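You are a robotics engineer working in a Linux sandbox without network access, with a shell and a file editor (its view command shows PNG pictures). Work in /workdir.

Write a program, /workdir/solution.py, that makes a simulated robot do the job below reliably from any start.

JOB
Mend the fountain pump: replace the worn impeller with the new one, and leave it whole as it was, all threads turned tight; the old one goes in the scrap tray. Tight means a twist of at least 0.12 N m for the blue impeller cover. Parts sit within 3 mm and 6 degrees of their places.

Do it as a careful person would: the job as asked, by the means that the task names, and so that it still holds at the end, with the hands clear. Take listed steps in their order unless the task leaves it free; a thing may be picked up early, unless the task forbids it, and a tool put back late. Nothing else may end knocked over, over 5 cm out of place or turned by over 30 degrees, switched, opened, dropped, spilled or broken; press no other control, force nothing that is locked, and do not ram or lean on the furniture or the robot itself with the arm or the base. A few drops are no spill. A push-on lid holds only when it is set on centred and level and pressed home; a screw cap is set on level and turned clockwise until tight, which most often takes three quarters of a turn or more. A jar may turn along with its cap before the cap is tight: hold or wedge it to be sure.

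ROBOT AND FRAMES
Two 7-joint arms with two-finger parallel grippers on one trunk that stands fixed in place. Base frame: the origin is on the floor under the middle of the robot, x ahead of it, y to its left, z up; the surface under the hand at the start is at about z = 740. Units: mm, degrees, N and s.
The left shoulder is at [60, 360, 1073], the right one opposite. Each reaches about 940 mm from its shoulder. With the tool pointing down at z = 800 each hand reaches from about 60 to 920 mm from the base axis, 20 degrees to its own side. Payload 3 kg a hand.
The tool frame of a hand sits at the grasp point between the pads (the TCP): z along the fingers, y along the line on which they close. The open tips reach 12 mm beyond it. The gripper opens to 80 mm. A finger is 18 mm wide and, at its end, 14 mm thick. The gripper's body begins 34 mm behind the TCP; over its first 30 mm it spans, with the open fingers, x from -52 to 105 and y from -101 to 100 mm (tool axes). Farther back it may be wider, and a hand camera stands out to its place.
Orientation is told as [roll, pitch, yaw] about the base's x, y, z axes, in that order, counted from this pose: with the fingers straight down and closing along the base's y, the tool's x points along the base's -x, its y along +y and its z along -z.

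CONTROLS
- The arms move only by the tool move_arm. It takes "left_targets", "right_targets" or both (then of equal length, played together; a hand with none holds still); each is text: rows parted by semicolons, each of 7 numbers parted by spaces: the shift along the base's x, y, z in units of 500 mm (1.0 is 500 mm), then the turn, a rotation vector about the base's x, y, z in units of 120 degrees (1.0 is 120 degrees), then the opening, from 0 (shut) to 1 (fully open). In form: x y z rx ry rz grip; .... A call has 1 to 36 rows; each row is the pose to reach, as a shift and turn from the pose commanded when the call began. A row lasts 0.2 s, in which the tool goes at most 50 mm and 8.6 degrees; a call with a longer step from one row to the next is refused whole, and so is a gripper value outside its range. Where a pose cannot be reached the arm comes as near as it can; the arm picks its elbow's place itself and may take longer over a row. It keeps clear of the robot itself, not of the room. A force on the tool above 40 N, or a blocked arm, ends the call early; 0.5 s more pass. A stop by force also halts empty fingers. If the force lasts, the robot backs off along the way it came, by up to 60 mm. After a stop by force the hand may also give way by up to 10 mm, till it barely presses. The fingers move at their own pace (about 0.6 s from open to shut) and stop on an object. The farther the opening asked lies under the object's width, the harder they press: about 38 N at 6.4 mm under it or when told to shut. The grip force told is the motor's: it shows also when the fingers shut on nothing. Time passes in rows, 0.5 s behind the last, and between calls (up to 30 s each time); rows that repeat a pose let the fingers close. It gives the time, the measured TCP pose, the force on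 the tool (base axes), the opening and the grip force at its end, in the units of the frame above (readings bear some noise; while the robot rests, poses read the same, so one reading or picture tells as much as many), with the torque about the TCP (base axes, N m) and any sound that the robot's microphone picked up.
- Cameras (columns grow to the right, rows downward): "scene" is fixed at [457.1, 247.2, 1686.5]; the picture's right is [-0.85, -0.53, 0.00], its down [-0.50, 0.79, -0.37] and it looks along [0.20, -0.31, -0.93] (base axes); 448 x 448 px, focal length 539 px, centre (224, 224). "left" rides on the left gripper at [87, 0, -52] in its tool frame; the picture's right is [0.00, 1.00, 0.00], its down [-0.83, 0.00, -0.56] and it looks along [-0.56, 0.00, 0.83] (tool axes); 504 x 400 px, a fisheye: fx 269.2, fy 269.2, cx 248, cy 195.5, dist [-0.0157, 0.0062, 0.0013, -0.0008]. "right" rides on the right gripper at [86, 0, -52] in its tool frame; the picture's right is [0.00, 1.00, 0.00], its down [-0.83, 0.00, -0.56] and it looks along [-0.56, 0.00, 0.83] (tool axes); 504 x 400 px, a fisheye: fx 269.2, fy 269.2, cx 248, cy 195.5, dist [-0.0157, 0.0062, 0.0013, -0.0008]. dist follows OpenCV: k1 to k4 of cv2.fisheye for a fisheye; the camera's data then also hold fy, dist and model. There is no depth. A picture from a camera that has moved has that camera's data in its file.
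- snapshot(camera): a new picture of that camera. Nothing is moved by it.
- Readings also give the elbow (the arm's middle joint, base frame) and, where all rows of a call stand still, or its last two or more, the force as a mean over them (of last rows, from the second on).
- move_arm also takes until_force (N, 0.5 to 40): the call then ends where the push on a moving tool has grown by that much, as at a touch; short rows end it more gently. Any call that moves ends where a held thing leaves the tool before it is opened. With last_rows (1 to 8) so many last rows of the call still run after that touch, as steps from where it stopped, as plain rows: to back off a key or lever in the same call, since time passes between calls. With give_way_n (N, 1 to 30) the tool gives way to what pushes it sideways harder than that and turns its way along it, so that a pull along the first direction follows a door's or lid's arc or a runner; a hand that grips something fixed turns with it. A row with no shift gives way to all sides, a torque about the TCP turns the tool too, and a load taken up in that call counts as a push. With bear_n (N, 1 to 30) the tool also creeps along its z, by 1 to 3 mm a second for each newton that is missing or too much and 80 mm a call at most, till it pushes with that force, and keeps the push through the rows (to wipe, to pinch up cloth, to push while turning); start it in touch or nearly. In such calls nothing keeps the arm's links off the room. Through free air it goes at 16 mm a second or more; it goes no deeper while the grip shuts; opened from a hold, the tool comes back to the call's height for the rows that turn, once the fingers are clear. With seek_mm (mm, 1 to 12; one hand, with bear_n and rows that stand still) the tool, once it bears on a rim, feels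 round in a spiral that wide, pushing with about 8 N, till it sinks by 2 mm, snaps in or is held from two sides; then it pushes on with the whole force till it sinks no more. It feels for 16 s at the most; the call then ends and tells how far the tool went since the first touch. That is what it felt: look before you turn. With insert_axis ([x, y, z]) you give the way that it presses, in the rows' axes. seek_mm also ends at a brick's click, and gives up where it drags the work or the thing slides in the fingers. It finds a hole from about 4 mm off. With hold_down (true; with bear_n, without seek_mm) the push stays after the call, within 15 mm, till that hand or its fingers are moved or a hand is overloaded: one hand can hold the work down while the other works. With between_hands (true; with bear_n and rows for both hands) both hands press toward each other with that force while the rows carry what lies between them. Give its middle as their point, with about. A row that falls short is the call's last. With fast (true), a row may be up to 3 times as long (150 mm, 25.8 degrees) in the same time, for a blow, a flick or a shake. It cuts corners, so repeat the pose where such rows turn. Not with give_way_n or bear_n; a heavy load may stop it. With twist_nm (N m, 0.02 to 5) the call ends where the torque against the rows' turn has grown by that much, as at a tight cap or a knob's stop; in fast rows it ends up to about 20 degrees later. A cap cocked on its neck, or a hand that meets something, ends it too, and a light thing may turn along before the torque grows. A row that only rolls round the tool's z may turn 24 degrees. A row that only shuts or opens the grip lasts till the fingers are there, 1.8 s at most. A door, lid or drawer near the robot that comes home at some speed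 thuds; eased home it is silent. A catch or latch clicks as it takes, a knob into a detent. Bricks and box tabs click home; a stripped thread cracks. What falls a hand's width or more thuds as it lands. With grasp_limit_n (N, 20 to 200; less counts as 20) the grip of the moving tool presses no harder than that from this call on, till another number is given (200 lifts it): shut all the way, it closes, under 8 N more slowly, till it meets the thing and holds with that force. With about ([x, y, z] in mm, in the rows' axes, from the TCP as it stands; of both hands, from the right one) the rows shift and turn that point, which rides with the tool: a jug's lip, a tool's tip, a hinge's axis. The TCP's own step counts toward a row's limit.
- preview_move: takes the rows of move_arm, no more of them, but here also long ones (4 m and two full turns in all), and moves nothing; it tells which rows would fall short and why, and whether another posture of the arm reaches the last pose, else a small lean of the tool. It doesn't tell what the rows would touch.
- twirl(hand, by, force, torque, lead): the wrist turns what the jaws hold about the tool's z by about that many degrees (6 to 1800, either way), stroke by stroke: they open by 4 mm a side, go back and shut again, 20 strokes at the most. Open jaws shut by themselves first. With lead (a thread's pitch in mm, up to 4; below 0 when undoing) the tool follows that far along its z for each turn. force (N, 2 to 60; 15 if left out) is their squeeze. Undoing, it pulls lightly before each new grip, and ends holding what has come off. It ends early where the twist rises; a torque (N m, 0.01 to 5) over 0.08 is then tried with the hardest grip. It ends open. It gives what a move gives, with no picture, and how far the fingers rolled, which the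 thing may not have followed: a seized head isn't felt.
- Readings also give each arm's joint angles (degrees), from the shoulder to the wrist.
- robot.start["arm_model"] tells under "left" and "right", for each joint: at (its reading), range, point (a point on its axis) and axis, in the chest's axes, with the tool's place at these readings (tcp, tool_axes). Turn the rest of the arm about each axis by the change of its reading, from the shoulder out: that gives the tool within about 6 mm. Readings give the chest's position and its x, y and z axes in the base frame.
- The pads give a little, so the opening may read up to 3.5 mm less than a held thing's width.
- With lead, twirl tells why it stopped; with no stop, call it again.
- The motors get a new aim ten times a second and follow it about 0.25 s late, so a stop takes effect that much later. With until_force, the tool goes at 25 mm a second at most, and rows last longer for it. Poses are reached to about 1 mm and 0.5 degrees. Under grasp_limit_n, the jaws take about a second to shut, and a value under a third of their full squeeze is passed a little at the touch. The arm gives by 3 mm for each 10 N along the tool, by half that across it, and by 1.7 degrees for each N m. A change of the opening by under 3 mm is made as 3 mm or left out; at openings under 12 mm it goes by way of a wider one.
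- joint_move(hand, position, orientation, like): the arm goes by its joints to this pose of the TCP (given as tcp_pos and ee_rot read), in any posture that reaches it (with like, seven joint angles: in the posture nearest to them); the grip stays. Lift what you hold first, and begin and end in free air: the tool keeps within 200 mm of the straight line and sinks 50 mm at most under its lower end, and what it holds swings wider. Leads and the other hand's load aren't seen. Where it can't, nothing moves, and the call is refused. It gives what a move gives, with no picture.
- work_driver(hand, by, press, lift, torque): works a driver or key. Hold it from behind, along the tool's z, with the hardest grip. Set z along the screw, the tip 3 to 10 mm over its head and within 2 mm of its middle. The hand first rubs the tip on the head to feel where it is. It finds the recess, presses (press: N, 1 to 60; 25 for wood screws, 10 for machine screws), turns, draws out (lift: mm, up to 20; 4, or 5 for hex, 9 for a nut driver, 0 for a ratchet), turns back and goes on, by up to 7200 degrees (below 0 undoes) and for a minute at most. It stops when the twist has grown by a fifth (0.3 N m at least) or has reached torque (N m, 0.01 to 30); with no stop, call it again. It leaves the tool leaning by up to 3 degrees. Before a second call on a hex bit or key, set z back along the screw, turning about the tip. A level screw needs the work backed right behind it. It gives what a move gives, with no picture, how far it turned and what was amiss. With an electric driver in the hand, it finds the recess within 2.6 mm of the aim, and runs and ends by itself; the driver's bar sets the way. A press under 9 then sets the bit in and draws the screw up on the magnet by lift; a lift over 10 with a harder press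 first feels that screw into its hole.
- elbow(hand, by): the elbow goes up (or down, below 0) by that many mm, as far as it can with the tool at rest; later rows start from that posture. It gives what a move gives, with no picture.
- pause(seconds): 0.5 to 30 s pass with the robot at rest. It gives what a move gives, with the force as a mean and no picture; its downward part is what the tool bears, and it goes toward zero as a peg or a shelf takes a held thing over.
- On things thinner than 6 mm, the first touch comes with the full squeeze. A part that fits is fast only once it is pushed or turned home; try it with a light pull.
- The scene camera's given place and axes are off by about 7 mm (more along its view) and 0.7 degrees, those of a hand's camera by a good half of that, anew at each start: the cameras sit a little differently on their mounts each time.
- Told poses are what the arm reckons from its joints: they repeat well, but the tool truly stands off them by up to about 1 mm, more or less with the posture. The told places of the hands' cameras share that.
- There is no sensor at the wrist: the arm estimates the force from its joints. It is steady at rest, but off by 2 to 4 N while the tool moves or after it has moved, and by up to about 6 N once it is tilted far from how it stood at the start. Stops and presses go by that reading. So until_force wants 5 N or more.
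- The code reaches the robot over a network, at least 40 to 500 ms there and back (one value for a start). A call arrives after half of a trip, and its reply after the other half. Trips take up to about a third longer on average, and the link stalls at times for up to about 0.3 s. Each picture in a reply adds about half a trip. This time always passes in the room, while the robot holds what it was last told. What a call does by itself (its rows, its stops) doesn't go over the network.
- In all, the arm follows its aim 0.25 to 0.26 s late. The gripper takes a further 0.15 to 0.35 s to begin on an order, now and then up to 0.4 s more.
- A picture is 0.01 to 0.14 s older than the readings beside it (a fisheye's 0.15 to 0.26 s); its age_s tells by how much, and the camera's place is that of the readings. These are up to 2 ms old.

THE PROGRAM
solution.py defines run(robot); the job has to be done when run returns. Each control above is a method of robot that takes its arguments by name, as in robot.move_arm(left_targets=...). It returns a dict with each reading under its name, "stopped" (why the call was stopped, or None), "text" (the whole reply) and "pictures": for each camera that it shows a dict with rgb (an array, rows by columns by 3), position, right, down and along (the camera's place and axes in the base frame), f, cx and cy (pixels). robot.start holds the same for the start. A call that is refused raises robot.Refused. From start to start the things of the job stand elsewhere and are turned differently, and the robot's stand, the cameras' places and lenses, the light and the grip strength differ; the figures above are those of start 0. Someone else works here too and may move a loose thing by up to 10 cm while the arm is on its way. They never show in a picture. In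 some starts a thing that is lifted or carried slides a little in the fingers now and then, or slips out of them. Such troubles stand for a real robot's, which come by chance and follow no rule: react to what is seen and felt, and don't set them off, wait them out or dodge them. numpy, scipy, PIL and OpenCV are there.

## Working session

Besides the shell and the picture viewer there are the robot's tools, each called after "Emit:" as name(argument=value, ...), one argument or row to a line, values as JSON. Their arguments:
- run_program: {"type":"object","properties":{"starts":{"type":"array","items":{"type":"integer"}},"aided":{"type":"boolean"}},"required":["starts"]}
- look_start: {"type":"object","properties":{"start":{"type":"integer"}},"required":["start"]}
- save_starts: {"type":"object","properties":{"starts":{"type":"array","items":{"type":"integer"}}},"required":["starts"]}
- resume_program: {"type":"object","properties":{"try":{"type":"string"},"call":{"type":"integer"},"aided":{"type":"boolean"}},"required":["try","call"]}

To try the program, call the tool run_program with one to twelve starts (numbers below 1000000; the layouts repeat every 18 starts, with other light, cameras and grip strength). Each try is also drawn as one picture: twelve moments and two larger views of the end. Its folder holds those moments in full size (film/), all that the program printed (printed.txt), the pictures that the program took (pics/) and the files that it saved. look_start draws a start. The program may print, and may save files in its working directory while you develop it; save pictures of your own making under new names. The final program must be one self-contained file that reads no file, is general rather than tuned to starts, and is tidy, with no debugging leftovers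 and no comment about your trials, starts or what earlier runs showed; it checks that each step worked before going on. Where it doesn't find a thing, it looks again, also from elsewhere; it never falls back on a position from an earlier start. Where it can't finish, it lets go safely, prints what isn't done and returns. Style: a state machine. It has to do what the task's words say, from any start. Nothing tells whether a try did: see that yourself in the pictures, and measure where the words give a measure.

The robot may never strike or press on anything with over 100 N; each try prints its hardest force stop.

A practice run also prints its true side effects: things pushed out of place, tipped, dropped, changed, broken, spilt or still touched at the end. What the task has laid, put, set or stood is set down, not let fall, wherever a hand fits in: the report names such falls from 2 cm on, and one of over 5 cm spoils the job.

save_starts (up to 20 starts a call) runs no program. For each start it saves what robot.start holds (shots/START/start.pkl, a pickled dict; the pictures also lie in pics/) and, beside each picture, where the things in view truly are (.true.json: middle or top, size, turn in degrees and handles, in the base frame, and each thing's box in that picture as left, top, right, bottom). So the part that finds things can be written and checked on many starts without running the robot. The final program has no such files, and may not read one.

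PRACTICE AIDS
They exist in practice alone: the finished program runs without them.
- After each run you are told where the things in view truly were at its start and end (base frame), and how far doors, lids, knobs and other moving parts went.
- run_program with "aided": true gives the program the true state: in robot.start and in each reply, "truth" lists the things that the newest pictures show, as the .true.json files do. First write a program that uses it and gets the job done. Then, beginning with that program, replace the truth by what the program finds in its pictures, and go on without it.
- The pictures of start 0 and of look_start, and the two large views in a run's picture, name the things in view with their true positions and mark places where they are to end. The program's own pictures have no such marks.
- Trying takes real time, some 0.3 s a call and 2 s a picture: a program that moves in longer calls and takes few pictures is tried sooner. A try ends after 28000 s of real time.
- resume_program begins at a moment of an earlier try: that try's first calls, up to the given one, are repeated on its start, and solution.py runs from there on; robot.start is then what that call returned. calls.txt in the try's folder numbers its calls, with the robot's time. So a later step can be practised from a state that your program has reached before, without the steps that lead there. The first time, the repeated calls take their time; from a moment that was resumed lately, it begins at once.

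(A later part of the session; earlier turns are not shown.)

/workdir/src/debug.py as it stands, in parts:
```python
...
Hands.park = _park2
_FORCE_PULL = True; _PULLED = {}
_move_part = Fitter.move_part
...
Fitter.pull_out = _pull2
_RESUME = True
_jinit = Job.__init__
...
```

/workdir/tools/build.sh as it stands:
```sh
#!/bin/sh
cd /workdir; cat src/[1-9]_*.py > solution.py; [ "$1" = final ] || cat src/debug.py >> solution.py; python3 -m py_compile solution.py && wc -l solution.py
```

```bash
cd /workdir; cat src/6_job.py
```

```text
# ---------------------------------------------------------------- work on the pump

WORK_PLACE = 480, 40    # where both hands get at the pump best
WORK_YAW = -90.0        # there the nozzle points at the right hand
PARKING = {'cage': (-20, 250), 'cover': (-55, 120), 'worn impeller': (110, 100), 'new impeller': (85, 205)}
STROKE = 46             # how far to either side the left wrist may roll beside the right hand
THREAD = 4.5            # how far the cover's thread runs
STROKE_LEAD = 3 * 2 * STROKE / 360
TIGHTENING_TWIST = 0.45  # the 0.12 N m asked for, and room for the noise of the arm's torque reading


def holding_pose(pump):
    """The right hand reaches in low from the nozzle's end and grips the pump's sides."""
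    return Pose(pump.to_world(np.array([58.0, 0.0, 41.0])), pump.yaw, 71.0)


class Fitter(Hands):
    """The steps that the states of the job share."""

    def __init__(self, robot):
        super().__init__(robot)
        self.home = None        # where the pump stood
        self.stand = None       # where it is worked on

    # Placing the pump

    def pump_stands_at(self, place, play=12):
        pump = self.things['pump']
        return apart(pump.origin, place.origin) < play and abs(wrapped(place.yaw - pump.yaw)) < 8

    def shift_pump(self, destination):
        """Carry the pump by its top to a place."""
        grasp = self.any_grasp('pump', destination=destination)
        if not grasp:
            self.bench.forget('pump')
            raise Setback('no hand can take the pump to its place')
        self.pick(grasp)
        arm, pump = grasp.arm, self.bench.part('pump').settled(grasp.arm.load_at())
        self.home = self.home or pump
        goal = placing(arm.load, destination.origin, arm.pose.yaw + wrapped(destination.yaw - pump.yaw))
        self.carry(arm, goal)
        self.set_down(arm, goal)
        if not self.pump_stands_at(destination):
            raise Setback('the pump did not arrive')

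    def free_stands(self):
        """Places where the pump can stand, and be held, with room around it; the best first."""
        for spot in spots_near(WORK_PLACE, 150):
            pump = resting(self.bench.part('pump').shape, *spot[:2], WORK_YAW)
            if self.bench.room(self.right, holding_pose(pump), 80, ['pump', 'left'], pump) > 20:
                yield pump

    def hold_pump(self):
        """See to it that the right hand holds the pump's body at its stand."""
        arm = self.right
        if not self.pump_is_held:
            self.clear_parts_from(hand_at(holding_pose(self.things['pump']), 80))
            arm.opening = 80
            self.travel(arm, holding_pose(self.things['pump']).raised(LOOK))
            self.confirm(arm, 'pump')
            hold = holding_pose(self.things['pump'])
            arm.follow([hold.raised(LOOK)], step=5)
            if not arm.feel_to(hold, force=9, step=4) or not arm.shut(58):
                raise Setback('the right hand missed the pump')
            self.pump_is_held = True
        if not self.pump_stands_at(self.stand, 25):
            self.slide_pump()

    def slides_freely(self, stand):
        """Whether the held pump can be slid straight to a stand."""
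        pump = self.things['pump'].seen_from(holding_pose(self.things['pump']))
        steps = holding_pose(self.things['pump']).steps_to(holding_pose(stand), 14, 7)
        return all(self.bench.room(self.right, pose, 58, ['pump', 'left'], pump.carried_by(pose)) > 1 for pose in steps)

    def slide_pump(self):
        """The right hand slides the pump over the bench to its stand."""
        arm, pump = self.right, self.things['pump'].seen_from(self.right)
        if not self.slides_freely(self.stand):
            self.stand = next(filter(self.slides_freely, self.free_stands()), self.things['pump'])
        self.withdraw(self.left)
        stopped = arm.move(holding_pose(self.stand).at_height(arm.pose.point[2]), step=8, turn=4, until_force=15)
        self.things['pump'] = self.bench.part('pump').settled(pump.carried_by(arm))
        if stopped:
            raise Setback('the pump does not slide')

    # Placing the parts

    def parking(self, name):
        return self.things['pump'].origin[:2] + PARKING[name]

    def move_part(self, name, clear_of=None):
        """Take a part, however it lies, to its parking place. Tells whether a hand could get at it."""
        grasp = self.any_grasp(name)
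        if grasp:
            self.pick(grasp)
            self.park(grasp.arm, self.parking(name), clear_of)
        return bool(grasp)

    def clear_parts_from(self, hand, but=None):
        """Move the parts aside that are in this hand's way. Tells whether one was moved."""
        in_the_way = [name for name in self.bench.loose_parts() if name != but and self.things[name].gap(hand) < 4]
        return any([self.move_part(name, hand) for name in in_the_way])

    def pull_out(self, name):
        """Pinch a part that lies hemmed in wherever the fingers fit, and lay it in the open. Tells whether they fit."""
        body, others = self.things[name], [name, *self.idle_hands()]
        for arm, (pose, width) in product(self.arms, pinches(body) if body.tilt > 45 and body.leans else ()):
            opening = min(80, width + 14)
            rooms = (self.bench.room(arm, pose.raised(height), opening, others) for height in (0, 25, LOOK))
            if arm.within_reach(pose) and min(rooms) > 2:
                arm.opening = opening
                self.travel(arm, pose.raised(LOOK))
                self.bench.forget(name)
                if not arm.feel_to(pose, force=8, step=4) or not arm.shut(width):
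                    raise Setback(f'the fingers missed the {name}')
                arm.take_load(name, body)
                goal = self.free_place(arm, self.parking(name), as_it_lies=True)
                self.carry(arm, goal)
                self.set_down(arm, goal)
                return True
        return False

    def make_room(self, name):
        """Move aside what keeps the hands from a part: other parts, or the pump. Or else pull the part out."""
        grasp = self.choose_grasp(name, self.arms, ignoring=['pump', *self.bench.loose_parts()])
        if grasp:
            hand = hand_at(grasp.pose, self.opening_for(name))
            if self.clear_parts_from(hand, but=name):
                return
            stands = (stand for stand in self.free_stands() if stand.gap(hand) > 20 and self.slides_freely(stand))
            if self.things['pump'].gap(hand) < 4 and (stand := next(stands, None)):
                self.stand = stand
                self.hold_pump()
                return
        if not self.pull_out(name):
            self.bench.forget(name)
            raise Setback(f'no hand can get at the {name}')

    def straight_grasp(self, name, arm):
        """A grasp of a part straight from above; the part is first set upright within reach if it isn't."""
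        for _ in range(8):
            if arm is self.left:
                self.hold_pump()
            if grasp := self.choose_grasp(name, [arm], straight=True):
                return grasp
            if not self.move_part(name):
                self.make_room(name)
        raise Setback(f'the {name} is still not upright within reach')

    # Taking off and putting on

    def inspect(self):
        """Hold the pump and look at it from two sides. Tells how far the part on top is over its seat."""
        self.hold_pump()
        arm, pump, top = self.left, self.things['pump'], self.bench.top
        arm.opening = 80
        views = []
        for side in (40, -40):
            self.travel(arm, Pose(pump.origin + (TRAVEL - BENCH) * UP, WORK_YAW + side))
            views.append(arm.look())
        foot = self.bench.seen_on_pump(views, top)
        if foot is None:
            self.bench.restack(self.bench.stack[:-1])
            self.bench.lost_at = pump.origin
            raise Setback(f'the {top or "empty well"} is not seen on top of the pump')
        self.things['pump'] = pump._replace(origin=np.array([*foot[:2], BENCH]))
        return foot[2] - BENCH

    def on_pump(self, name, yaw=WORK_YAW):
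        """The grasp of a part that is home in the pump."""
        return Pose(self.things['pump'].origin + (PARTS[name].seat + PARTS[name].grip) * UP, yaw)

    def grip_on_pump(self, name, height, yaw=WORK_YAW):
        arm, grasp = self.left, self.on_pump(name, yaw).raised(max(0.0, height))
        arm.opening = min(80, PARTS[name].width + 22)
        arm.follow([grasp.at_height(arm.pose.point[2]), grasp.raised(30)])
        if not arm.feel_to(grasp, force=8, step=4) or not arm.shut(PARTS[name].width):
            raise Setback(f'the fingers missed the {name}')

    def regrip_cover(self, height, yaw):
        """Open the fingers, roll back, and grip the cover again."""
        arm = self.left
        arm.open(58)
        arm.go(self.on_pump('cover', yaw).raised(height))
        if not arm.shut(PARTS['cover'].width):
            raise Setback('the fingers missed the cover')

    def take_away(self, name):
        """The part in the left hand has come free: lift it off the pump and stand it on the bench."""
        arm = self.left
        arm.take_load(name, Body(PARTS[name].shape, arm.point - PARTS[name].grip * UP, turned(arm.pose.yaw)))
        self.bench.restack(self.bench.stack[:-1])
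        self.park(arm, self.parking(name))

    def bring_to_pump(self, name):
        """Fetch a part with the left hand and hold it over the pump's axis."""
        arm = self.left
        grasp = self.straight_grasp(name, arm)
        self.inspect()
        self.pick(grasp)
        pump = self.things['pump']
        if apart(arm.point, pump.origin) > 150:
            self.carry(arm, self.free_place(arm, pump.origin[:2] + (20, 105), WORK_YAW))
        as_it_was = wrapped(arm.pose.yaw - arm.load_at().yaw) if name == 'cage' else 0
        above = placing(arm.load, pump.origin + CLEARANCE[name] * UP, WORK_YAW + np.clip(as_it_was, -STROKE, STROKE))
        arm.go(arm.pose.at_height(above.point[2]), step=25)
        self.confirm_load(arm)
        arm.go(above, step=25, still=1)
        arm.adopt_measured_pose()
        arm.go(above, still=1)

    def insert(self, name, play):
        """Lower the part in the left hand to within this play of its seat, feeling for the way in if it catches."""
        arm = self.left
        seated = placing(arm.load, self.things['pump'].origin + seat_of(name), arm.pose.yaw)
        if arm.feel_to(seated.raised(play + 2)):
            arm.feel_to(seated.raised(-3), step=1)
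        else:
            arm.move(still=1, bear_n=8, seek_mm=6, insert_axis=[0, 0, -1])
        if arm.point[2] > seated.point[2] + play + 2:
            raise Setback(f'the {name} does not go in')
        arm.held = arm.load = None
        self.bench.restack(self.bench.stack + [name])

    def let_go(self):
        """The left hand leaves the part on top of the pump."""
        arm = self.left
        arm.open(PARTS[self.bench.top].width + 22)
        arm.go(arm.pose.raised(LOOK), step=20)


# ---------------------------------------------------------------- the state machine

OVER_RIM = 52           # how high the worn impeller is carried into the tray
MOST_SETBACKS = 12      # in one state
MOST_SWEEPS = 3         # of the whole bench in vain


class Job(Fitter):
    """The states of the repair. Each checks its own work, and what is then known tells which comes next."""

    def __init__(self, robot):
        super().__init__(robot)
        self.upset = False
        self.calibrated = False
        self.checked = False

    def next_state(self):
        bench = self.bench
        if self.upset:
            return self.free_hands
        if not self.calibrated:
            return self.calibrate_cameras
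        if bench.missing():
            return self.search
        if not self.stand:
            return self.bring_pump
        if self.strays():
            return self.rescue_stray
        if 'worn impeller' in bench.stack:
            return {'cage': self.take_off_cage, 'cover': self.take_off_cover}.get(bench.top, self.take_out_worn)
        if not bench.stack:
            return self.put_in_new
        if 'cover' not in bench.stack:
            return self.put_on_cover
        if bench.top == 'cover':
            return self.put_on_cage if 'cover' in bench.fast else self.tighten_cover
        if 'cage' not in bench.fast:
            return self.take_off_cage
        if not bench.is_in_tray('worn impeller'):
            return self.scrap_worn
        if not self.pump_stands_at(self.home):
            return self.return_pump
        return None if self.checked else self.check_tray

    def strays(self):
        """The parts that have come to lie on the pump, or to lean on something."""
        bench = self.bench
        return [name for name in bench.loose_parts() if bench.is_aloft(name) and not bench.is_in_tray(name)]

    def left_undone(self):
        bench = self.bench
        at_home = not self.home or 'pump' in self.things and self.pump_stands_at(self.home)
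        steps = {'fitting the new impeller': 'new impeller' in bench.stack,
                 'screwing the cover on tight': 'cover' in bench.fast,
                 'snapping the cage on': 'cage' in bench.fast,
                 'scrapping the worn impeller': bench.is_in_tray('worn impeller'),
                 'putting the pump back': at_home,
                 'the last look': self.checked}
        return [step for step, done in steps.items() if not done]

    # Getting ready

    def calibrate_cameras(self):
        for arm in self.arms:
            self.calibrate(arm)
        self.calibrated = True

    def search(self):
        """Look from one place after another till all things are found. A falling part may have hit its neighbours."""
        bench, views = self.bench, []
        neighbours = [name for name in bench.loose_parts()
                      if bench.lost_at is not None and apart(self.things[name].middle, bench.lost_at) < 130]
        for arm, pose in self.outlooks():
            if view := self.look_from(arm, pose):
                views.append(view)
                if len(views) > 1:
                    bench.take_stock(views[-2:], bench.missing() + neighbours)
                    neighbours = []
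                if not bench.missing():
                    return
        raise Setback('cannot find the ' + ', '.join(bench.missing()))

    def bring_pump(self):
        stand = next(self.free_stands(), None)
        if not stand:
            raise Setback('there is no room to work on the pump')
        if not self.pump_stands_at(stand):
            self.shift_pump(stand)
        self.stand, self.home = stand, self.home or self.things['pump']

    # Taking the pump apart

    def take_off_cage(self):
        arm = self.left
        self.grip_on_pump('cage', self.inspect())
        for _ in range(16):
            arm.move(arm.pose.raised(2), step=1)
            if arm.point[2] > self.on_pump('cage').point[2] + 6 and arm.force[2] > -6:
                break
        else:
            raise Setback('the cage does not come off')
        self.take_away('cage')

    def take_off_cover(self):
        arm = self.left
        if self.pump_is_held:
            self.right.open(66)     # pulling the cage off has tipped the pump a little: let it settle on its feet
            self.right.shut(58)
        height = max(0.0, self.inspect())
        self.grip_on_pump('cover', height, WORK_YAW - STROKE)
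        self.bench.fast.discard('cover')
        for _ in range(14):
            height = min(THREAD, height + STROKE_LEAD)
            arm.move(self.on_pump('cover', WORK_YAW + STROKE).raised(height), turn=16)
            if height > THREAD - 0.3 and arm.feel_to(arm.pose.raised(14), force=7):
                break
            self.regrip_cover(height, WORK_YAW - STROKE)
        else:
            raise Setback('the cover does not come off')
        self.take_away('cover')

    def take_out_worn(self):
        self.grip_on_pump('worn impeller', self.inspect())
        self.take_away('worn impeller')

    # Putting it together

    def put_in_new(self):
        self.bring_to_pump('new impeller')
        self.insert('new impeller', 2)
        self.let_go()
        if (height := self.inspect()) > 3:
            self.grip_on_pump('new impeller', height)
            self.take_away('new impeller')
            raise Setback('the new impeller stood too high')

    def put_on_cover(self):
        self.bring_to_pump('cover')
        self.insert('cover', THREAD + 2)
        self.let_go()

    def tighten_cover(self):
        """Screw the cover on stroke by stroke, till two fresh strokes running end at once on the twist."""
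        arm, stalls = self.left, 0
        height = np.clip(self.inspect(), 0, THREAD)
        self.grip_on_pump('cover', height, WORK_YAW + STROKE)
        for _ in range(16):
            height = max(0.0, height - STROKE_LEAD)
            stroke_end = self.on_pump('cover', WORK_YAW - STROKE).raised(height)
            stopped = arm.move(stroke_end, turn=5, twist_nm=TIGHTENING_TWIST)
            stalls = stalls + 1 if stopped and arm.pose.yaw > WORK_YAW + STROKE - 30 else 0
            if stalls == 2:
                break
            self.regrip_cover(height, WORK_YAW + STROKE)
        self.let_go()
        if stalls < 2 or self.inspect() > 2:
            self.take_off_cover()
            raise Setback('the cover did not screw down')
        self.bench.fast.add('cover')

    def put_on_cage(self):
        arm = self.left
        self.bring_to_pump('cage')
        arm.heard('snap')
        self.insert('cage', 4)
        for force in (15, 23, 31):
            if 'snap' not in arm.sounds:
                arm.move(still=7, bear_n=force)
        snapped = arm.heard('snap')
        self.let_go()
        if not snapped or self.inspect() > 2.5:
            raise Setback('the cage does not snap on')
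        self.bench.fast.add('cage')

    # Clearing up

    def scrap_worn(self):
        name, arm = 'worn impeller', self.right
        self.release_pump()
        self.pick(self.straight_grasp(name, arm))
        self.carry(arm, self.free_place(arm, self.things['tray'].origin[:2] + (-135, 0), 0))
        arm.go(arm.pose.raised(OVER_RIM - CARRY), step=25)
        self.confirm_load(arm)
        for _ in range(3):
            goal = placing(arm.load, self.things['tray'].origin + 4 * UP, arm.pose.yaw)
            arm.go(goal.at_height(arm.pose.point[2]), step=25)
            if self.look_at(arm, 'tray'):
                self.set_down(arm, goal)
                break
        if not self.bench.is_in_tray(name):
            raise Setback('the worn impeller is not in the tray')

    def return_pump(self):
        self.shift_pump(self.home)

    def check_tray(self):
        arm = self.right
        arm.opening = 80
        self.travel(arm, Pose(self.things['tray'].origin + (-30, 0, TRAVEL - BENCH), 0.0))
        for name in ('tray', 'worn impeller'):
            self.look_at(arm, name)
        self.checked = self.bench.is_in_tray('worn impeller')

    # After a setback

    def free_hands(self):
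        """Put down what is still held, and lift the hands off the work."""
        for arm in self.arms:
            if arm.held == 'pump':
                self.set_down(arm, placing(arm.load, arm.load_at().origin * (1, 1, 0) + BENCH * UP, arm.pose.yaw))
            elif arm.held:
                self.park(arm, arm.point)
            elif arm.side in self.idle_hands():
                if arm.width < 4:
                    self.bench.lost_at = arm.point
                elif arm.opening == 0:
                    arm.open(arm.width + 22)
                arm.rise()
                arm.opening = 80
                self.withdraw(arm)
        self.upset = False

    def rescue_stray(self):
        name = self.strays()[0]
        if not self.move_part(name):
            self.make_room(name)
            self.bench.forget(name)

    def stand_back(self):
        """Let go of all, resting what is held on whatever is under it, and take the hands clear."""
        self.pump_is_held = False
        for arm in self.arms:
            with suppress(Setback, arm.robot.Refused):
                if arm.held:
                    arm.feel_to(arm.pose.raised(BENCH - 5 - arm.load_at().lowest))
            with suppress(Setback, arm.robot.Refused):
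                arm.open(80 if arm.width > 30 else 46)
                self.withdraw(arm)


def run(robot):
    """Go from state to state till the job is done, or one state has failed too often."""
    job, setbacks = Job(robot), Counter()
    while state := job.next_state():
        if setbacks[state] == (MOST_SWEEPS if state == job.search else MOST_SETBACKS):
            break
        try:
            state()
        except (Setback, robot.Refused) as trouble:
            print(f'{state.__name__}: {trouble}')
            setbacks[state] += 1
            job.upset = True
    job.stand_back()
    print('Not done: ' + ', '.join(job.left_undone()) if state else 'The pump is mended.')
```

```bash
cd /workdir; sed -i 's/^_RESUME = True/_RESUME = False/; s/^_FORCE_PULL = True/_FORCE_PULL = False/' src/debug.py; tools/build.sh final; cp solution.py bak/final_045.py; cp -r src bak/src_045; awk 'length>120' solution.py | wc -l; python3 -m pyflakes solution.py 2>&1 | head; cat src/1_shapes.py src/2_vision.py
```

```text
1692 solution.py
0
python3.13: No module named pyflakes
"""Mend the fountain pump: swap the worn impeller for the new one.

The pump is carried to a clear place on the bench. There the right hand holds its body while the
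left hand takes off cage, cover and worn impeller, and fits the new impeller, cover and cage.
The pump then goes back to where it stood, and the worn impeller into the scrap tray.
Things are found by fitting their outlines to the pictures of the hand cameras.

Lengths are in mm, angles in degrees, forces in N and torques in N m.
"""
from collections import Counter, deque
from contextlib import suppress
from functools import lru_cache
from itertools import islice, product
from operator import itemgetter
from typing import NamedTuple

import cv2
import numpy as np
from scipy.ndimage import map_coordinates
from scipy.spatial import ConvexHull
from scipy.spatial.transform import Rotation

BENCH = 740.0
UP = np.array([0.0, 0.0, 1.0])


# ---------------------------------------------------------------- geometry

def turned(yaw, tilt=0.0):
    """Axes tilted about their y, then turned about the vertical."""
    cy, sy = np.cos(np.radians(yaw)), np.sin(np.radians(yaw))
    ct, st = np.cos(np.radians(tilt)), np.sin(np.radians(tilt))
    return np.array([[cy * ct, -sy, cy * st], [sy * ct, cy, sy * st], [-st, 0.0, ct]])


def heading(vector):
    return np.degrees(np.arctan2(vector[1], vector[0]))


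def wrapped(angle):
    return (angle + 180) % 360 - 180


def apart(a, b):
    """Distance between two places, seen from above."""
    return np.hypot(a[0] - b[0], a[1] - b[1])


def along_ring(corners, spacing):
    """Points along a closed polygon."""
    sides = zip(corners, np.roll(corners, -1, axis=0))
    return np.vstack([np.linspace(a, b, int(np.linalg.norm(b - a) / spacing) + 1, endpoint=False)
                      for a, b in sides])


def cylinder(radius, low, high, x=0.0):
    angles = np.radians(np.arange(0, 360, 15))
    ring = np.c_[x + radius * np.cos(angles), radius * np.sin(angles)]
    return np.vstack([np.c_[ring, np.full(len(ring), z)] for z in (low, high)])


def box(xs, ys, zs, bevel=0.0):
    corners = np.array(list(product(xs, ys, zs)), float)
    if not bevel:
        return corners
    inward = np.sign(corners.mean(axis=0) - corners) * bevel
    return np.vstack([corners + inward * mask for mask in 1 - np.eye(3)])


class Shape:
    """A solid made of convex pieces, each given by its corners. Faint pieces show no sure edge in a picture."""

    def __init__(self, *pieces, faint=()):
        self.pieces = [np.array(piece, float) for piece in (*pieces, *faint)]
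        self.clear_pieces = self.pieces[:len(pieces)]
        hulls = [ConvexHull(piece) for piece in self.pieces]
        self.planes = [np.unique(hull.equations.round(4), axis=0) for hull in hulls]
        edges = np.vstack([along_ring(hull.points[face], 8) for hull in hulls for face in hull.simplices])
        self.points = edges[np.unique((edges / 7).round(), axis=0, return_index=True)[1]]
        self.corners = np.vstack(self.pieces)
        self.middle = (self.corners.min(axis=0) + self.corners.max(axis=0)) / 2
        self.radius = np.linalg.norm(self.corners - self.middle, axis=1).max()

    def distance(self, points):
        """How near these points come to the solid; below zero where they are inside."""
        points = points[np.linalg.norm(points - self.middle, axis=1) < self.radius + 40]
        if not len(points):
            return 40.0
        return min((points @ planes[:, :3].T + planes[:, 3]).max(axis=1).min() for planes in self.planes)


class Body(NamedTuple):
    """A shape at a place."""
    shape: Shape
    origin: np.ndarray
    axes: np.ndarray

    @property
    def middle(self):
        return self.to_world(self.shape.middle)

    @property
    def lowest(self):
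        return self.to_world(self.shape.corners)[:, 2].min()

    @property
    def tilt(self):
        return np.degrees(np.arccos(np.clip(self.axes[2, 2], -1, 1)))

    @property
    def leans(self):
        return 8 < self.tilt < 172

    @property
    def yaw(self):
        """Which way it leans, or else how it is turned about the vertical."""
        return heading(self.axes[:, 2]) if self.leans else wrapped(heading(self.axes[:, 1]) - 90)

    def to_world(self, points):
        return points @ self.axes.T + self.origin

    def to_local(self, points):
        return (points - self.origin) @ self.axes

    def reversed(self):
        """The same body with top and foot changed over."""
        return Body(self.shape, self.to_world(2 * self.shape.middle), self.axes @ turned(0, 180))

    def seen_from(self, hand):
        """This body in the tool frame of a hand."""
        return Body(self.shape, (self.origin - hand.point) @ hand.axes, hand.axes.T @ self.axes)

    def carried_by(self, hand):
        """This body, given in the tool frame of a hand, in the room."""
        return Body(self.shape, hand.point + hand.axes @ self.origin, hand.axes @ self.axes)

    def is_over(self, other, margin):
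        """Whether, seen from above, its middle lies within the other's bounds grown by a margin."""
        half = other.shape.corners.max(axis=0) - other.shape.middle
        return (abs(other.to_local(self.middle) - other.shape.middle) < half + margin)[:2].all()

    def gap(self, other):
        """Free space between two bodies, told up to 40 mm."""
        if np.linalg.norm(self.middle - other.middle) > self.shape.radius + other.shape.radius + 40:
            return 40.0
        return min(40.0, self.shape.distance(self.to_local(other.to_world(other.shape.points))),
                   other.shape.distance(other.to_local(self.to_world(self.shape.points))))


def resting(shape, x, y, yaw, tilt=0.0):
    """A shape that rests on the bench."""
    axes = turned(yaw, tilt)
    return Body(shape, np.array([x, y, BENCH - (shape.corners @ axes[2]).min()]), axes)


# ---------------------------------------------------------------- the things and the hand

MAGNET = cylinder(9.5, 0, 34)
ROTOR = cylinder(15, 34, 36.5), cylinder(12.5, 36.5, 44), cylinder(6.3, 44, 66)
TRAY = Shape(box((-64, 64), (-49, 49), (0, 4)),
             *(box((side * 63, side * 69), (-51, 51), (0, 34)) for side in (-1, 1)),
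             *(box((-66, 66), (side * 48, side * 54), (0, 34)) for side in (-1, 1)))
SHEET = [np.vstack([box((x, x + 4), (y, y + 140), (z,)) for x, z in ((0, 0), (135, 265))]) for y in (-210, -70, 70)]
LEAFLET = Shape(*SHEET, faint=[np.vstack([piece, piece[:4] + (190, 0, 0)]) for piece in SHEET])


class Part(NamedTuple):
    shape: Shape
    colour: str
    width: float = 0.0      # between the fingers
    grip: float = 0.0       # height of the grasp point over its foot
    seat: float = 0.0       # height of its foot over the bench when it is home in the pump
    rests: tuple = (0,)     # the tilts at which it can rest on the bench

    @property
    def is_cup(self):
        return 180 in self.rests

    def settled(self, body):
        """How a body of this part comes to rest on the bench."""
        tilt = min(self.rests, key=lambda rest: abs(rest - body.tilt))
        return resting(self.shape, *body.origin[:2], body.yaw, tilt)


PARTS = {
    'cage': Part(Shape(cylinder(29, 0, 42)), 'grey', 58, 28, 58, (0, 90, 180)),
    'cover': Part(Shape(cylinder(24, 0, 24)), 'blue', 47, 16.5, 58, (0, 90, 180)),
    'worn impeller': Part(Shape(MAGNET, *ROTOR), 'ochre', 12.5, 60, 26, (0, 81)),
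    'new impeller': Part(Shape(MAGNET, *ROTOR), 'grey or dark', 12.5, 60, 26, (0, 81)),
    'tray': Part(TRAY, 'red'),
    'leaflet': Part(LEAFLET, 'grey'),
}


@lru_cache(maxsize=None)
def pump_part(topmost):
    """The pump with this part outermost. It stands on its impeller's axis, the nozzle toward +x."""
    pieces = [box((-33.5, 67.5), (-29, 29), (0, 57.5), bevel=4.4), box((67, 78), (-5, 5), (14, 24)),
              cylinder(19, 58, 72), cylinder(8, 58, 87, x=53)]
    if topmost is None:
        return Part(Shape(*pieces), 'grey or dark')
    part = PARTS[topmost]
    pieces += [piece + part.seat * UP for piece in part.shape.pieces]
    if topmost == 'cover':
        pieces.append(cylinder(6.3, 82, 92))
    return Part(Shape(*pieces), 'grey or dark', part.width, part.seat + part.grip)


def finger_pieces(opening):
    """Both fingers in the tool frame: tip, slanted link and root."""
    tip = box((-9, 9), (0, 14.4), (-6, 8.8))
    link = np.vstack([box((-9, 9), (7.5, 15.5), (-6,)), box((-11, 11), (17, 25.5), (-22.7,))])
    root = box((-11, 11), (11, 25.5), (-42, -22.7))
    return [(piece + (0, opening / 2, 0)) * (1, side, 1) for piece in (tip, link, root) for side in (-1, 1)]


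@lru_cache(maxsize=None)
def finger_shape(opening):
    return Shape(*finger_pieces(opening))


@lru_cache(maxsize=None)
def hand_shape(opening):
    """All that must stay clear of the room: fingers, housing, camera and wrist."""
    tips = [box((-9, 9), (side * opening / 2, side * (opening / 2 + 14)), (0, 12)) for side in (-1, 1)]
    return Shape(*finger_pieces(opening), *tips, box((-32, 32), (-101, 101), (-105, -34)),
                 box((-52, 0), (-40, 40), (-105, -45)), box((0, 105), (-35, 35), (-105, -34)),
                 cylinder(55, -260, -105))


def hand_at(pose, opening):
    return Body(hand_shape(round(opening)), pose.point, pose.axes)


# ---------------------------------------------------------------- vision

def disc(radius):
    return cv2.getStructuringElement(cv2.MORPH_ELLIPSE, (2 * radius + 1,) * 2)


def edged(patches, signal):
    """Above zero in these patches. Their blurred edge is put where the signal has risen half way."""
    patches = cv2.morphologyEx(patches.astype(np.uint8), cv2.MORPH_OPEN, disc(1))
    half = (cv2.dilate(signal, disc(4)) + cv2.erode(signal, disc(4))) / 2
    edge = np.where(cv2.dilate(patches, disc(2)), signal - half, -0.1)
    return np.where(cv2.erode(patches, disc(2)), 0.1, edge).astype(np.float32)


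class View:
    """One picture of a hand camera. Colours are told apart by how they differ from the bench's wood."""

    def __init__(self, picture, fingers, mount_error):
        self.picture = picture
        self.fingers = fingers
        self.eye = np.array(picture['position']) + fingers.axes @ mount_error
        self.axes = np.column_stack([picture[name] for name in ('right', 'down', 'along')])
        self.centre = np.array([picture['cx'], picture['cy']])
        self.focal = np.array([picture['f'], picture.get('fy', picture['f'])])
        self.size = picture['rgb'].shape[:2]
        pixels = np.dstack(np.meshgrid(np.arange(self.size[1]), np.arange(self.size[0])))
        rays = self.rays(pixels)
        in_tool = rays @ fingers.axes
        housing = in_tool[..., 2] < -0.36 * in_tool[..., 0]
        self.blind = housing | (rays @ self.axes[:, 2] < 0.53)
        spots = self.hit(pixels, BENCH)
        self.on_bench = ((rays[..., 2] < -0.05) & (spots[..., 0] > 270) & (spots[..., 0] < 1100)
                         & (abs(spots[..., 1]) < 520))
        self.smooth = cv2.GaussianBlur(picture['rgb'].astype(np.float32), (0, 0), 0.7)
        self.colours = self.sort_colours()
        self.fields = {}

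    def sort_colours(self):
        """For each colour a picture that is above zero where that colour is seen."""
        logs = np.log(self.smooth + 1)
        red, blue = logs[..., 0] - logs[..., 1], logs[..., 2] - logs[..., 1]
        usable = self.on_bench & ~self.blind & ~self.painted([self.fingers], 15)
        warmth = red - blue
        counts, levels = np.histogram(warmth[usable], bins=80, range=(0.0, 0.8))
        counts = np.convolve(counts, [1, 2, 3, 2, 1], 'same')
        warmest_peak = np.flatnonzero(counts >= 0.4 * counts.max())[-1]
        wood = usable & (abs(warmth - levels[warmest_peak] + 0.02) < 0.07)
        if not wood.any():
            wood = ~self.blind
        red, blue = red - np.median(red[wood]), blue - np.median(blue[wood])
        greyness, redness = 3.1 * blue - 2.1 * red, 3.1 * red + 2.1 * blue
        brightness = np.exp(logs[..., 1] - np.median(logs[..., 1][wood]))
        coolness = brightness * (np.exp(blue) - np.exp(red))
        grey = edged(greyness > 0.4, coolness)
        return {'grey': grey, 'grey or dark': np.maximum(grey, edged(brightness < 0.5, -brightness)),
                'pale': edged((greyness > 0.4) & (greyness < 1.7) & (brightness > 0.7), coolness),
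                'black': edged(brightness < 0.25, -brightness), 'blue': edged(greyness > 1.7, coolness),
                'ochre': edged((greyness < -0.45) & (redness < 0.6), -coolness), 'red': redness - 0.8}

    def bent(self, angle):
        """The lens's factor on a ray's angle from its axis."""
        return np.polyval([*self.picture['dist'][::-1], 1], np.minimum(angle, 1.4) ** 2)

    def project(self, points):
        local = (points - self.eye) @ self.axes
        off_axis = np.hypot(local[..., 0], local[..., 1]) + 1e-9
        angle = np.arctan2(off_axis, local[..., 2])
        return self.centre + self.focal * local[..., :2] * (angle * self.bent(angle) / off_axis)[..., None]

    def rays(self, pixels):
        flat = (np.asarray(pixels) - self.centre) / self.focal
        radius = np.linalg.norm(flat, axis=-1, keepdims=True) + 1e-9
        angle = radius / self.bent(radius / self.bent(radius))
        return np.concatenate([flat / radius * np.sin(angle), np.cos(angle)], axis=-1) @ self.axes.T

    def hit(self, pixels, height):
        rays = self.rays(pixels)
        return self.eye + rays * (height - self.eye[2]) / np.minimum(rays[..., 2:], -1e-3)

    def rims(self, body, pieces=None):
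        """The outline of each piece of a body, as points in the room."""
        for piece in pieces or body.shape.pieces:
            corners = body.to_world(piece)
            rays = corners - self.eye
            distance = np.linalg.norm(rays.mean(axis=0))
            ahead = rays.mean(axis=0) / distance
            if (rays @ self.axes[:, 2]).max() > 0 and ahead @ self.axes[:, 2] > -0.3:
                across = np.linalg.svd(ahead[None])[2][1:].T
                flat = rays @ across / np.maximum(rays @ ahead, 5)[:, None]
                hull = cv2.convexHull(flat.astype(np.float32), returnPoints=False).ravel()
                yield along_ring(corners[hull], distance / 90)

    def painted(self, bodies, grow=0):
        """The pixels that these bodies cover, grown or shrunk by so many pixels."""
        mask = np.zeros(self.size, np.uint8)
        for body in bodies:
            for rim in self.rims(body):
                cv2.fillPoly(mask, [np.round(self.project(rim) * 16).astype(np.int32)], 1, shift=4)
        if grow:
            mask = (cv2.dilate if grow > 0 else cv2.erode)(mask, disc(abs(grow)))
        return mask > 0

    def field(self, colour):
        """Signed distance in pixels to the edge of a colour's patches, at twice the resolution."""
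        if colour not in self.fields:
            mask = (cv2.resize(self.colours[colour], None, fx=2, fy=2) > 0).astype(np.uint8)
            mask = cv2.morphologyEx(mask, cv2.MORPH_OPEN, disc(2))
            mask = cv2.morphologyEx(mask, cv2.MORPH_CLOSE, disc(2))
            for outline in cv2.findContours(mask, cv2.RETR_LIST, cv2.CHAIN_APPROX_SIMPLE)[0]:
                if cv2.contourArea(outline) < 400:
                    cv2.drawContours(mask, [outline], 0, 1, cv2.FILLED)
            inside, outside = (cv2.distanceTransform(m, cv2.DIST_L2, 5) for m in (mask, 1 - mask))
            signed = np.where(mask > 0, 0.5 - inside, np.minimum(outside, 999) - 0.5) / 2
            self.fields[colour] = cv2.GaussianBlur(signed.astype(np.float32), (0, 0), 1)
        return self.fields[colour]


class Sight:
    """A view searched for one colour, less the parts that other known things cover."""

    def __init__(self, view, colour, covered=()):
        self.view = view
        self.field = view.field(colour)
        self.hidden = view.blind | view.painted(covered, 5)

    def misfit(self, points):
        column, row = self.view.project(points).T
        return map_coordinates(self.field, [2 * row + 0.5, 2 * column + 0.5], order=1, mode='nearest')

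    def pixels(self, points):
        """Where these points are in the picture, and which of them can be seen."""
        column, row = np.round(self.view.project(points)).astype(int).T
        framed = (row > 1) & (row < self.view.size[0] - 2) & (column > 1) & (column < self.view.size[1] - 2)
        pixels = row * framed, column * framed
        return pixels, framed & ~self.hidden[pixels]

    def outline(self, body):
        """The points of a body's outline that can be seen, and which share of it they are."""
        points = np.vstack([np.empty((0, 3)), *self.view.rims(body, body.shape.clear_pieces)])
        pixels, seen = self.pixels(points)
        outer = ~self.view.painted([body], -2)[pixels]
        return points[seen & outer], (seen & outer).sum() / max(outer.sum(), 1)

    def shading(self, body, height):
        """How bright the inside of a cup's end is against its rim; None where that end can't be seen."""
        ray = self.view.eye - body.to_world(height * UP)
        if np.sign(height - body.shape.middle[2]) * body.axes[:, 2] @ ray < 0.3 * np.linalg.norm(ray):
            return None
        levels = []
        for share, rank in ((0.62, 25), (0.92, 60)):
            pixels, seen = self.pixels(body.to_world(cylinder(share * body.shape.corners[:, 0].max(), height, height)))
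            if seen.mean() < 0.6:
                return None
            levels.append(np.percentile(self.view.smooth[pixels].sum(axis=1)[seen], rank))
        return levels[0] / (levels[1] + 1)

    def patches(self, shape, anywhere=False):
        """Places where a patch of the colour has about the size of this shape."""
        mask = (self.field[::2, ::2] < 0) & ~self.hidden & (self.view.on_bench | anywhere)
        _, _, stats, middles = cv2.connectedComponentsWithStats(mask.astype(np.uint8))
        for area, middle in sorted(zip(stats[1:, cv2.CC_STAT_AREA], middles[1:]), key=lambda p: -p[0])[:6]:
            place = self.view.hit(middle, BENCH + 0.8 * shape.middle[2])
            pixels_per_mm = self.view.focal[0] / np.linalg.norm(place - self.view.eye)
            if 0.15 < area / (shape.radius * pixels_per_mm) ** 2 < 6:
                yield place


class Match(NamedTuple):
    """A fitted body."""
    body: Body
    values: np.ndarray
    agreement: float    # the share of its outline in view that lies on an edge in the pictures
    in_view: float      # the share of its outline that is in view

    @property
    def quality(self):
        return self.agreement * min(1.0, self.in_view / 0.6)


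def fit(sights, place, guess, slack, scales=(10, 5, 2, 1)):
    """Vary the values of place(values) -> Body, each by about its slack, till its outline fits."""
    guess = values = np.array(guess, float)
    nudges = np.eye(len(guess))
    prior = nudges / np.square(slack)

    def misfits(trial):
        moved = place(trial)
        return np.concatenate([sight.misfit(moved.to_world(outline)) for sight, outline in zip(sights, outlines)])

    for scale in scales:
        body = place(values)
        outlines = [body.to_local(sight.outline(body)[0]) for sight in sights]
        for _ in range(4):
            errors = misfits(values)
            slopes = np.array([misfits(values + nudge / 2) - misfits(values - nudge / 2) for nudge in nudges])
            weighted = slopes / (1 + (errors / scale) ** 2)
            values = values - np.linalg.solve(weighted @ slopes.T + prior + 0.05 * nudges,
                                              weighted @ errors + prior @ (values - guess))
    body = place(values)
    outlines, shares = zip(*(sight.outline(body) for sight in sights))
    errors = np.concatenate([sight.misfit(outline) for sight, outline in zip(sights, outlines)])
    return Match(body, values, np.exp(-(errors / 2) ** 2).sum() / (len(errors) + 6), max(shares))


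def best(matches):
    return max(matches, key=lambda match: match.quality, default=Match(None, None, 0.0, 0.0))


def crossing(views, spots):
    """Where the lines of sight from two views to two spots pass closest, and by how much they miss."""
    rays = [spot - view.eye for view, spot in zip(views, spots)]
    lengths = np.linalg.lstsq(np.c_[rays[0], -rays[1]], views[1].eye - views[0].eye, rcond=None)[0]
    first, second = (view.eye + length * ray for view, length, ray in zip(views, lengths, rays))
    return (first + second) / 2, np.linalg.norm(first - second)
```

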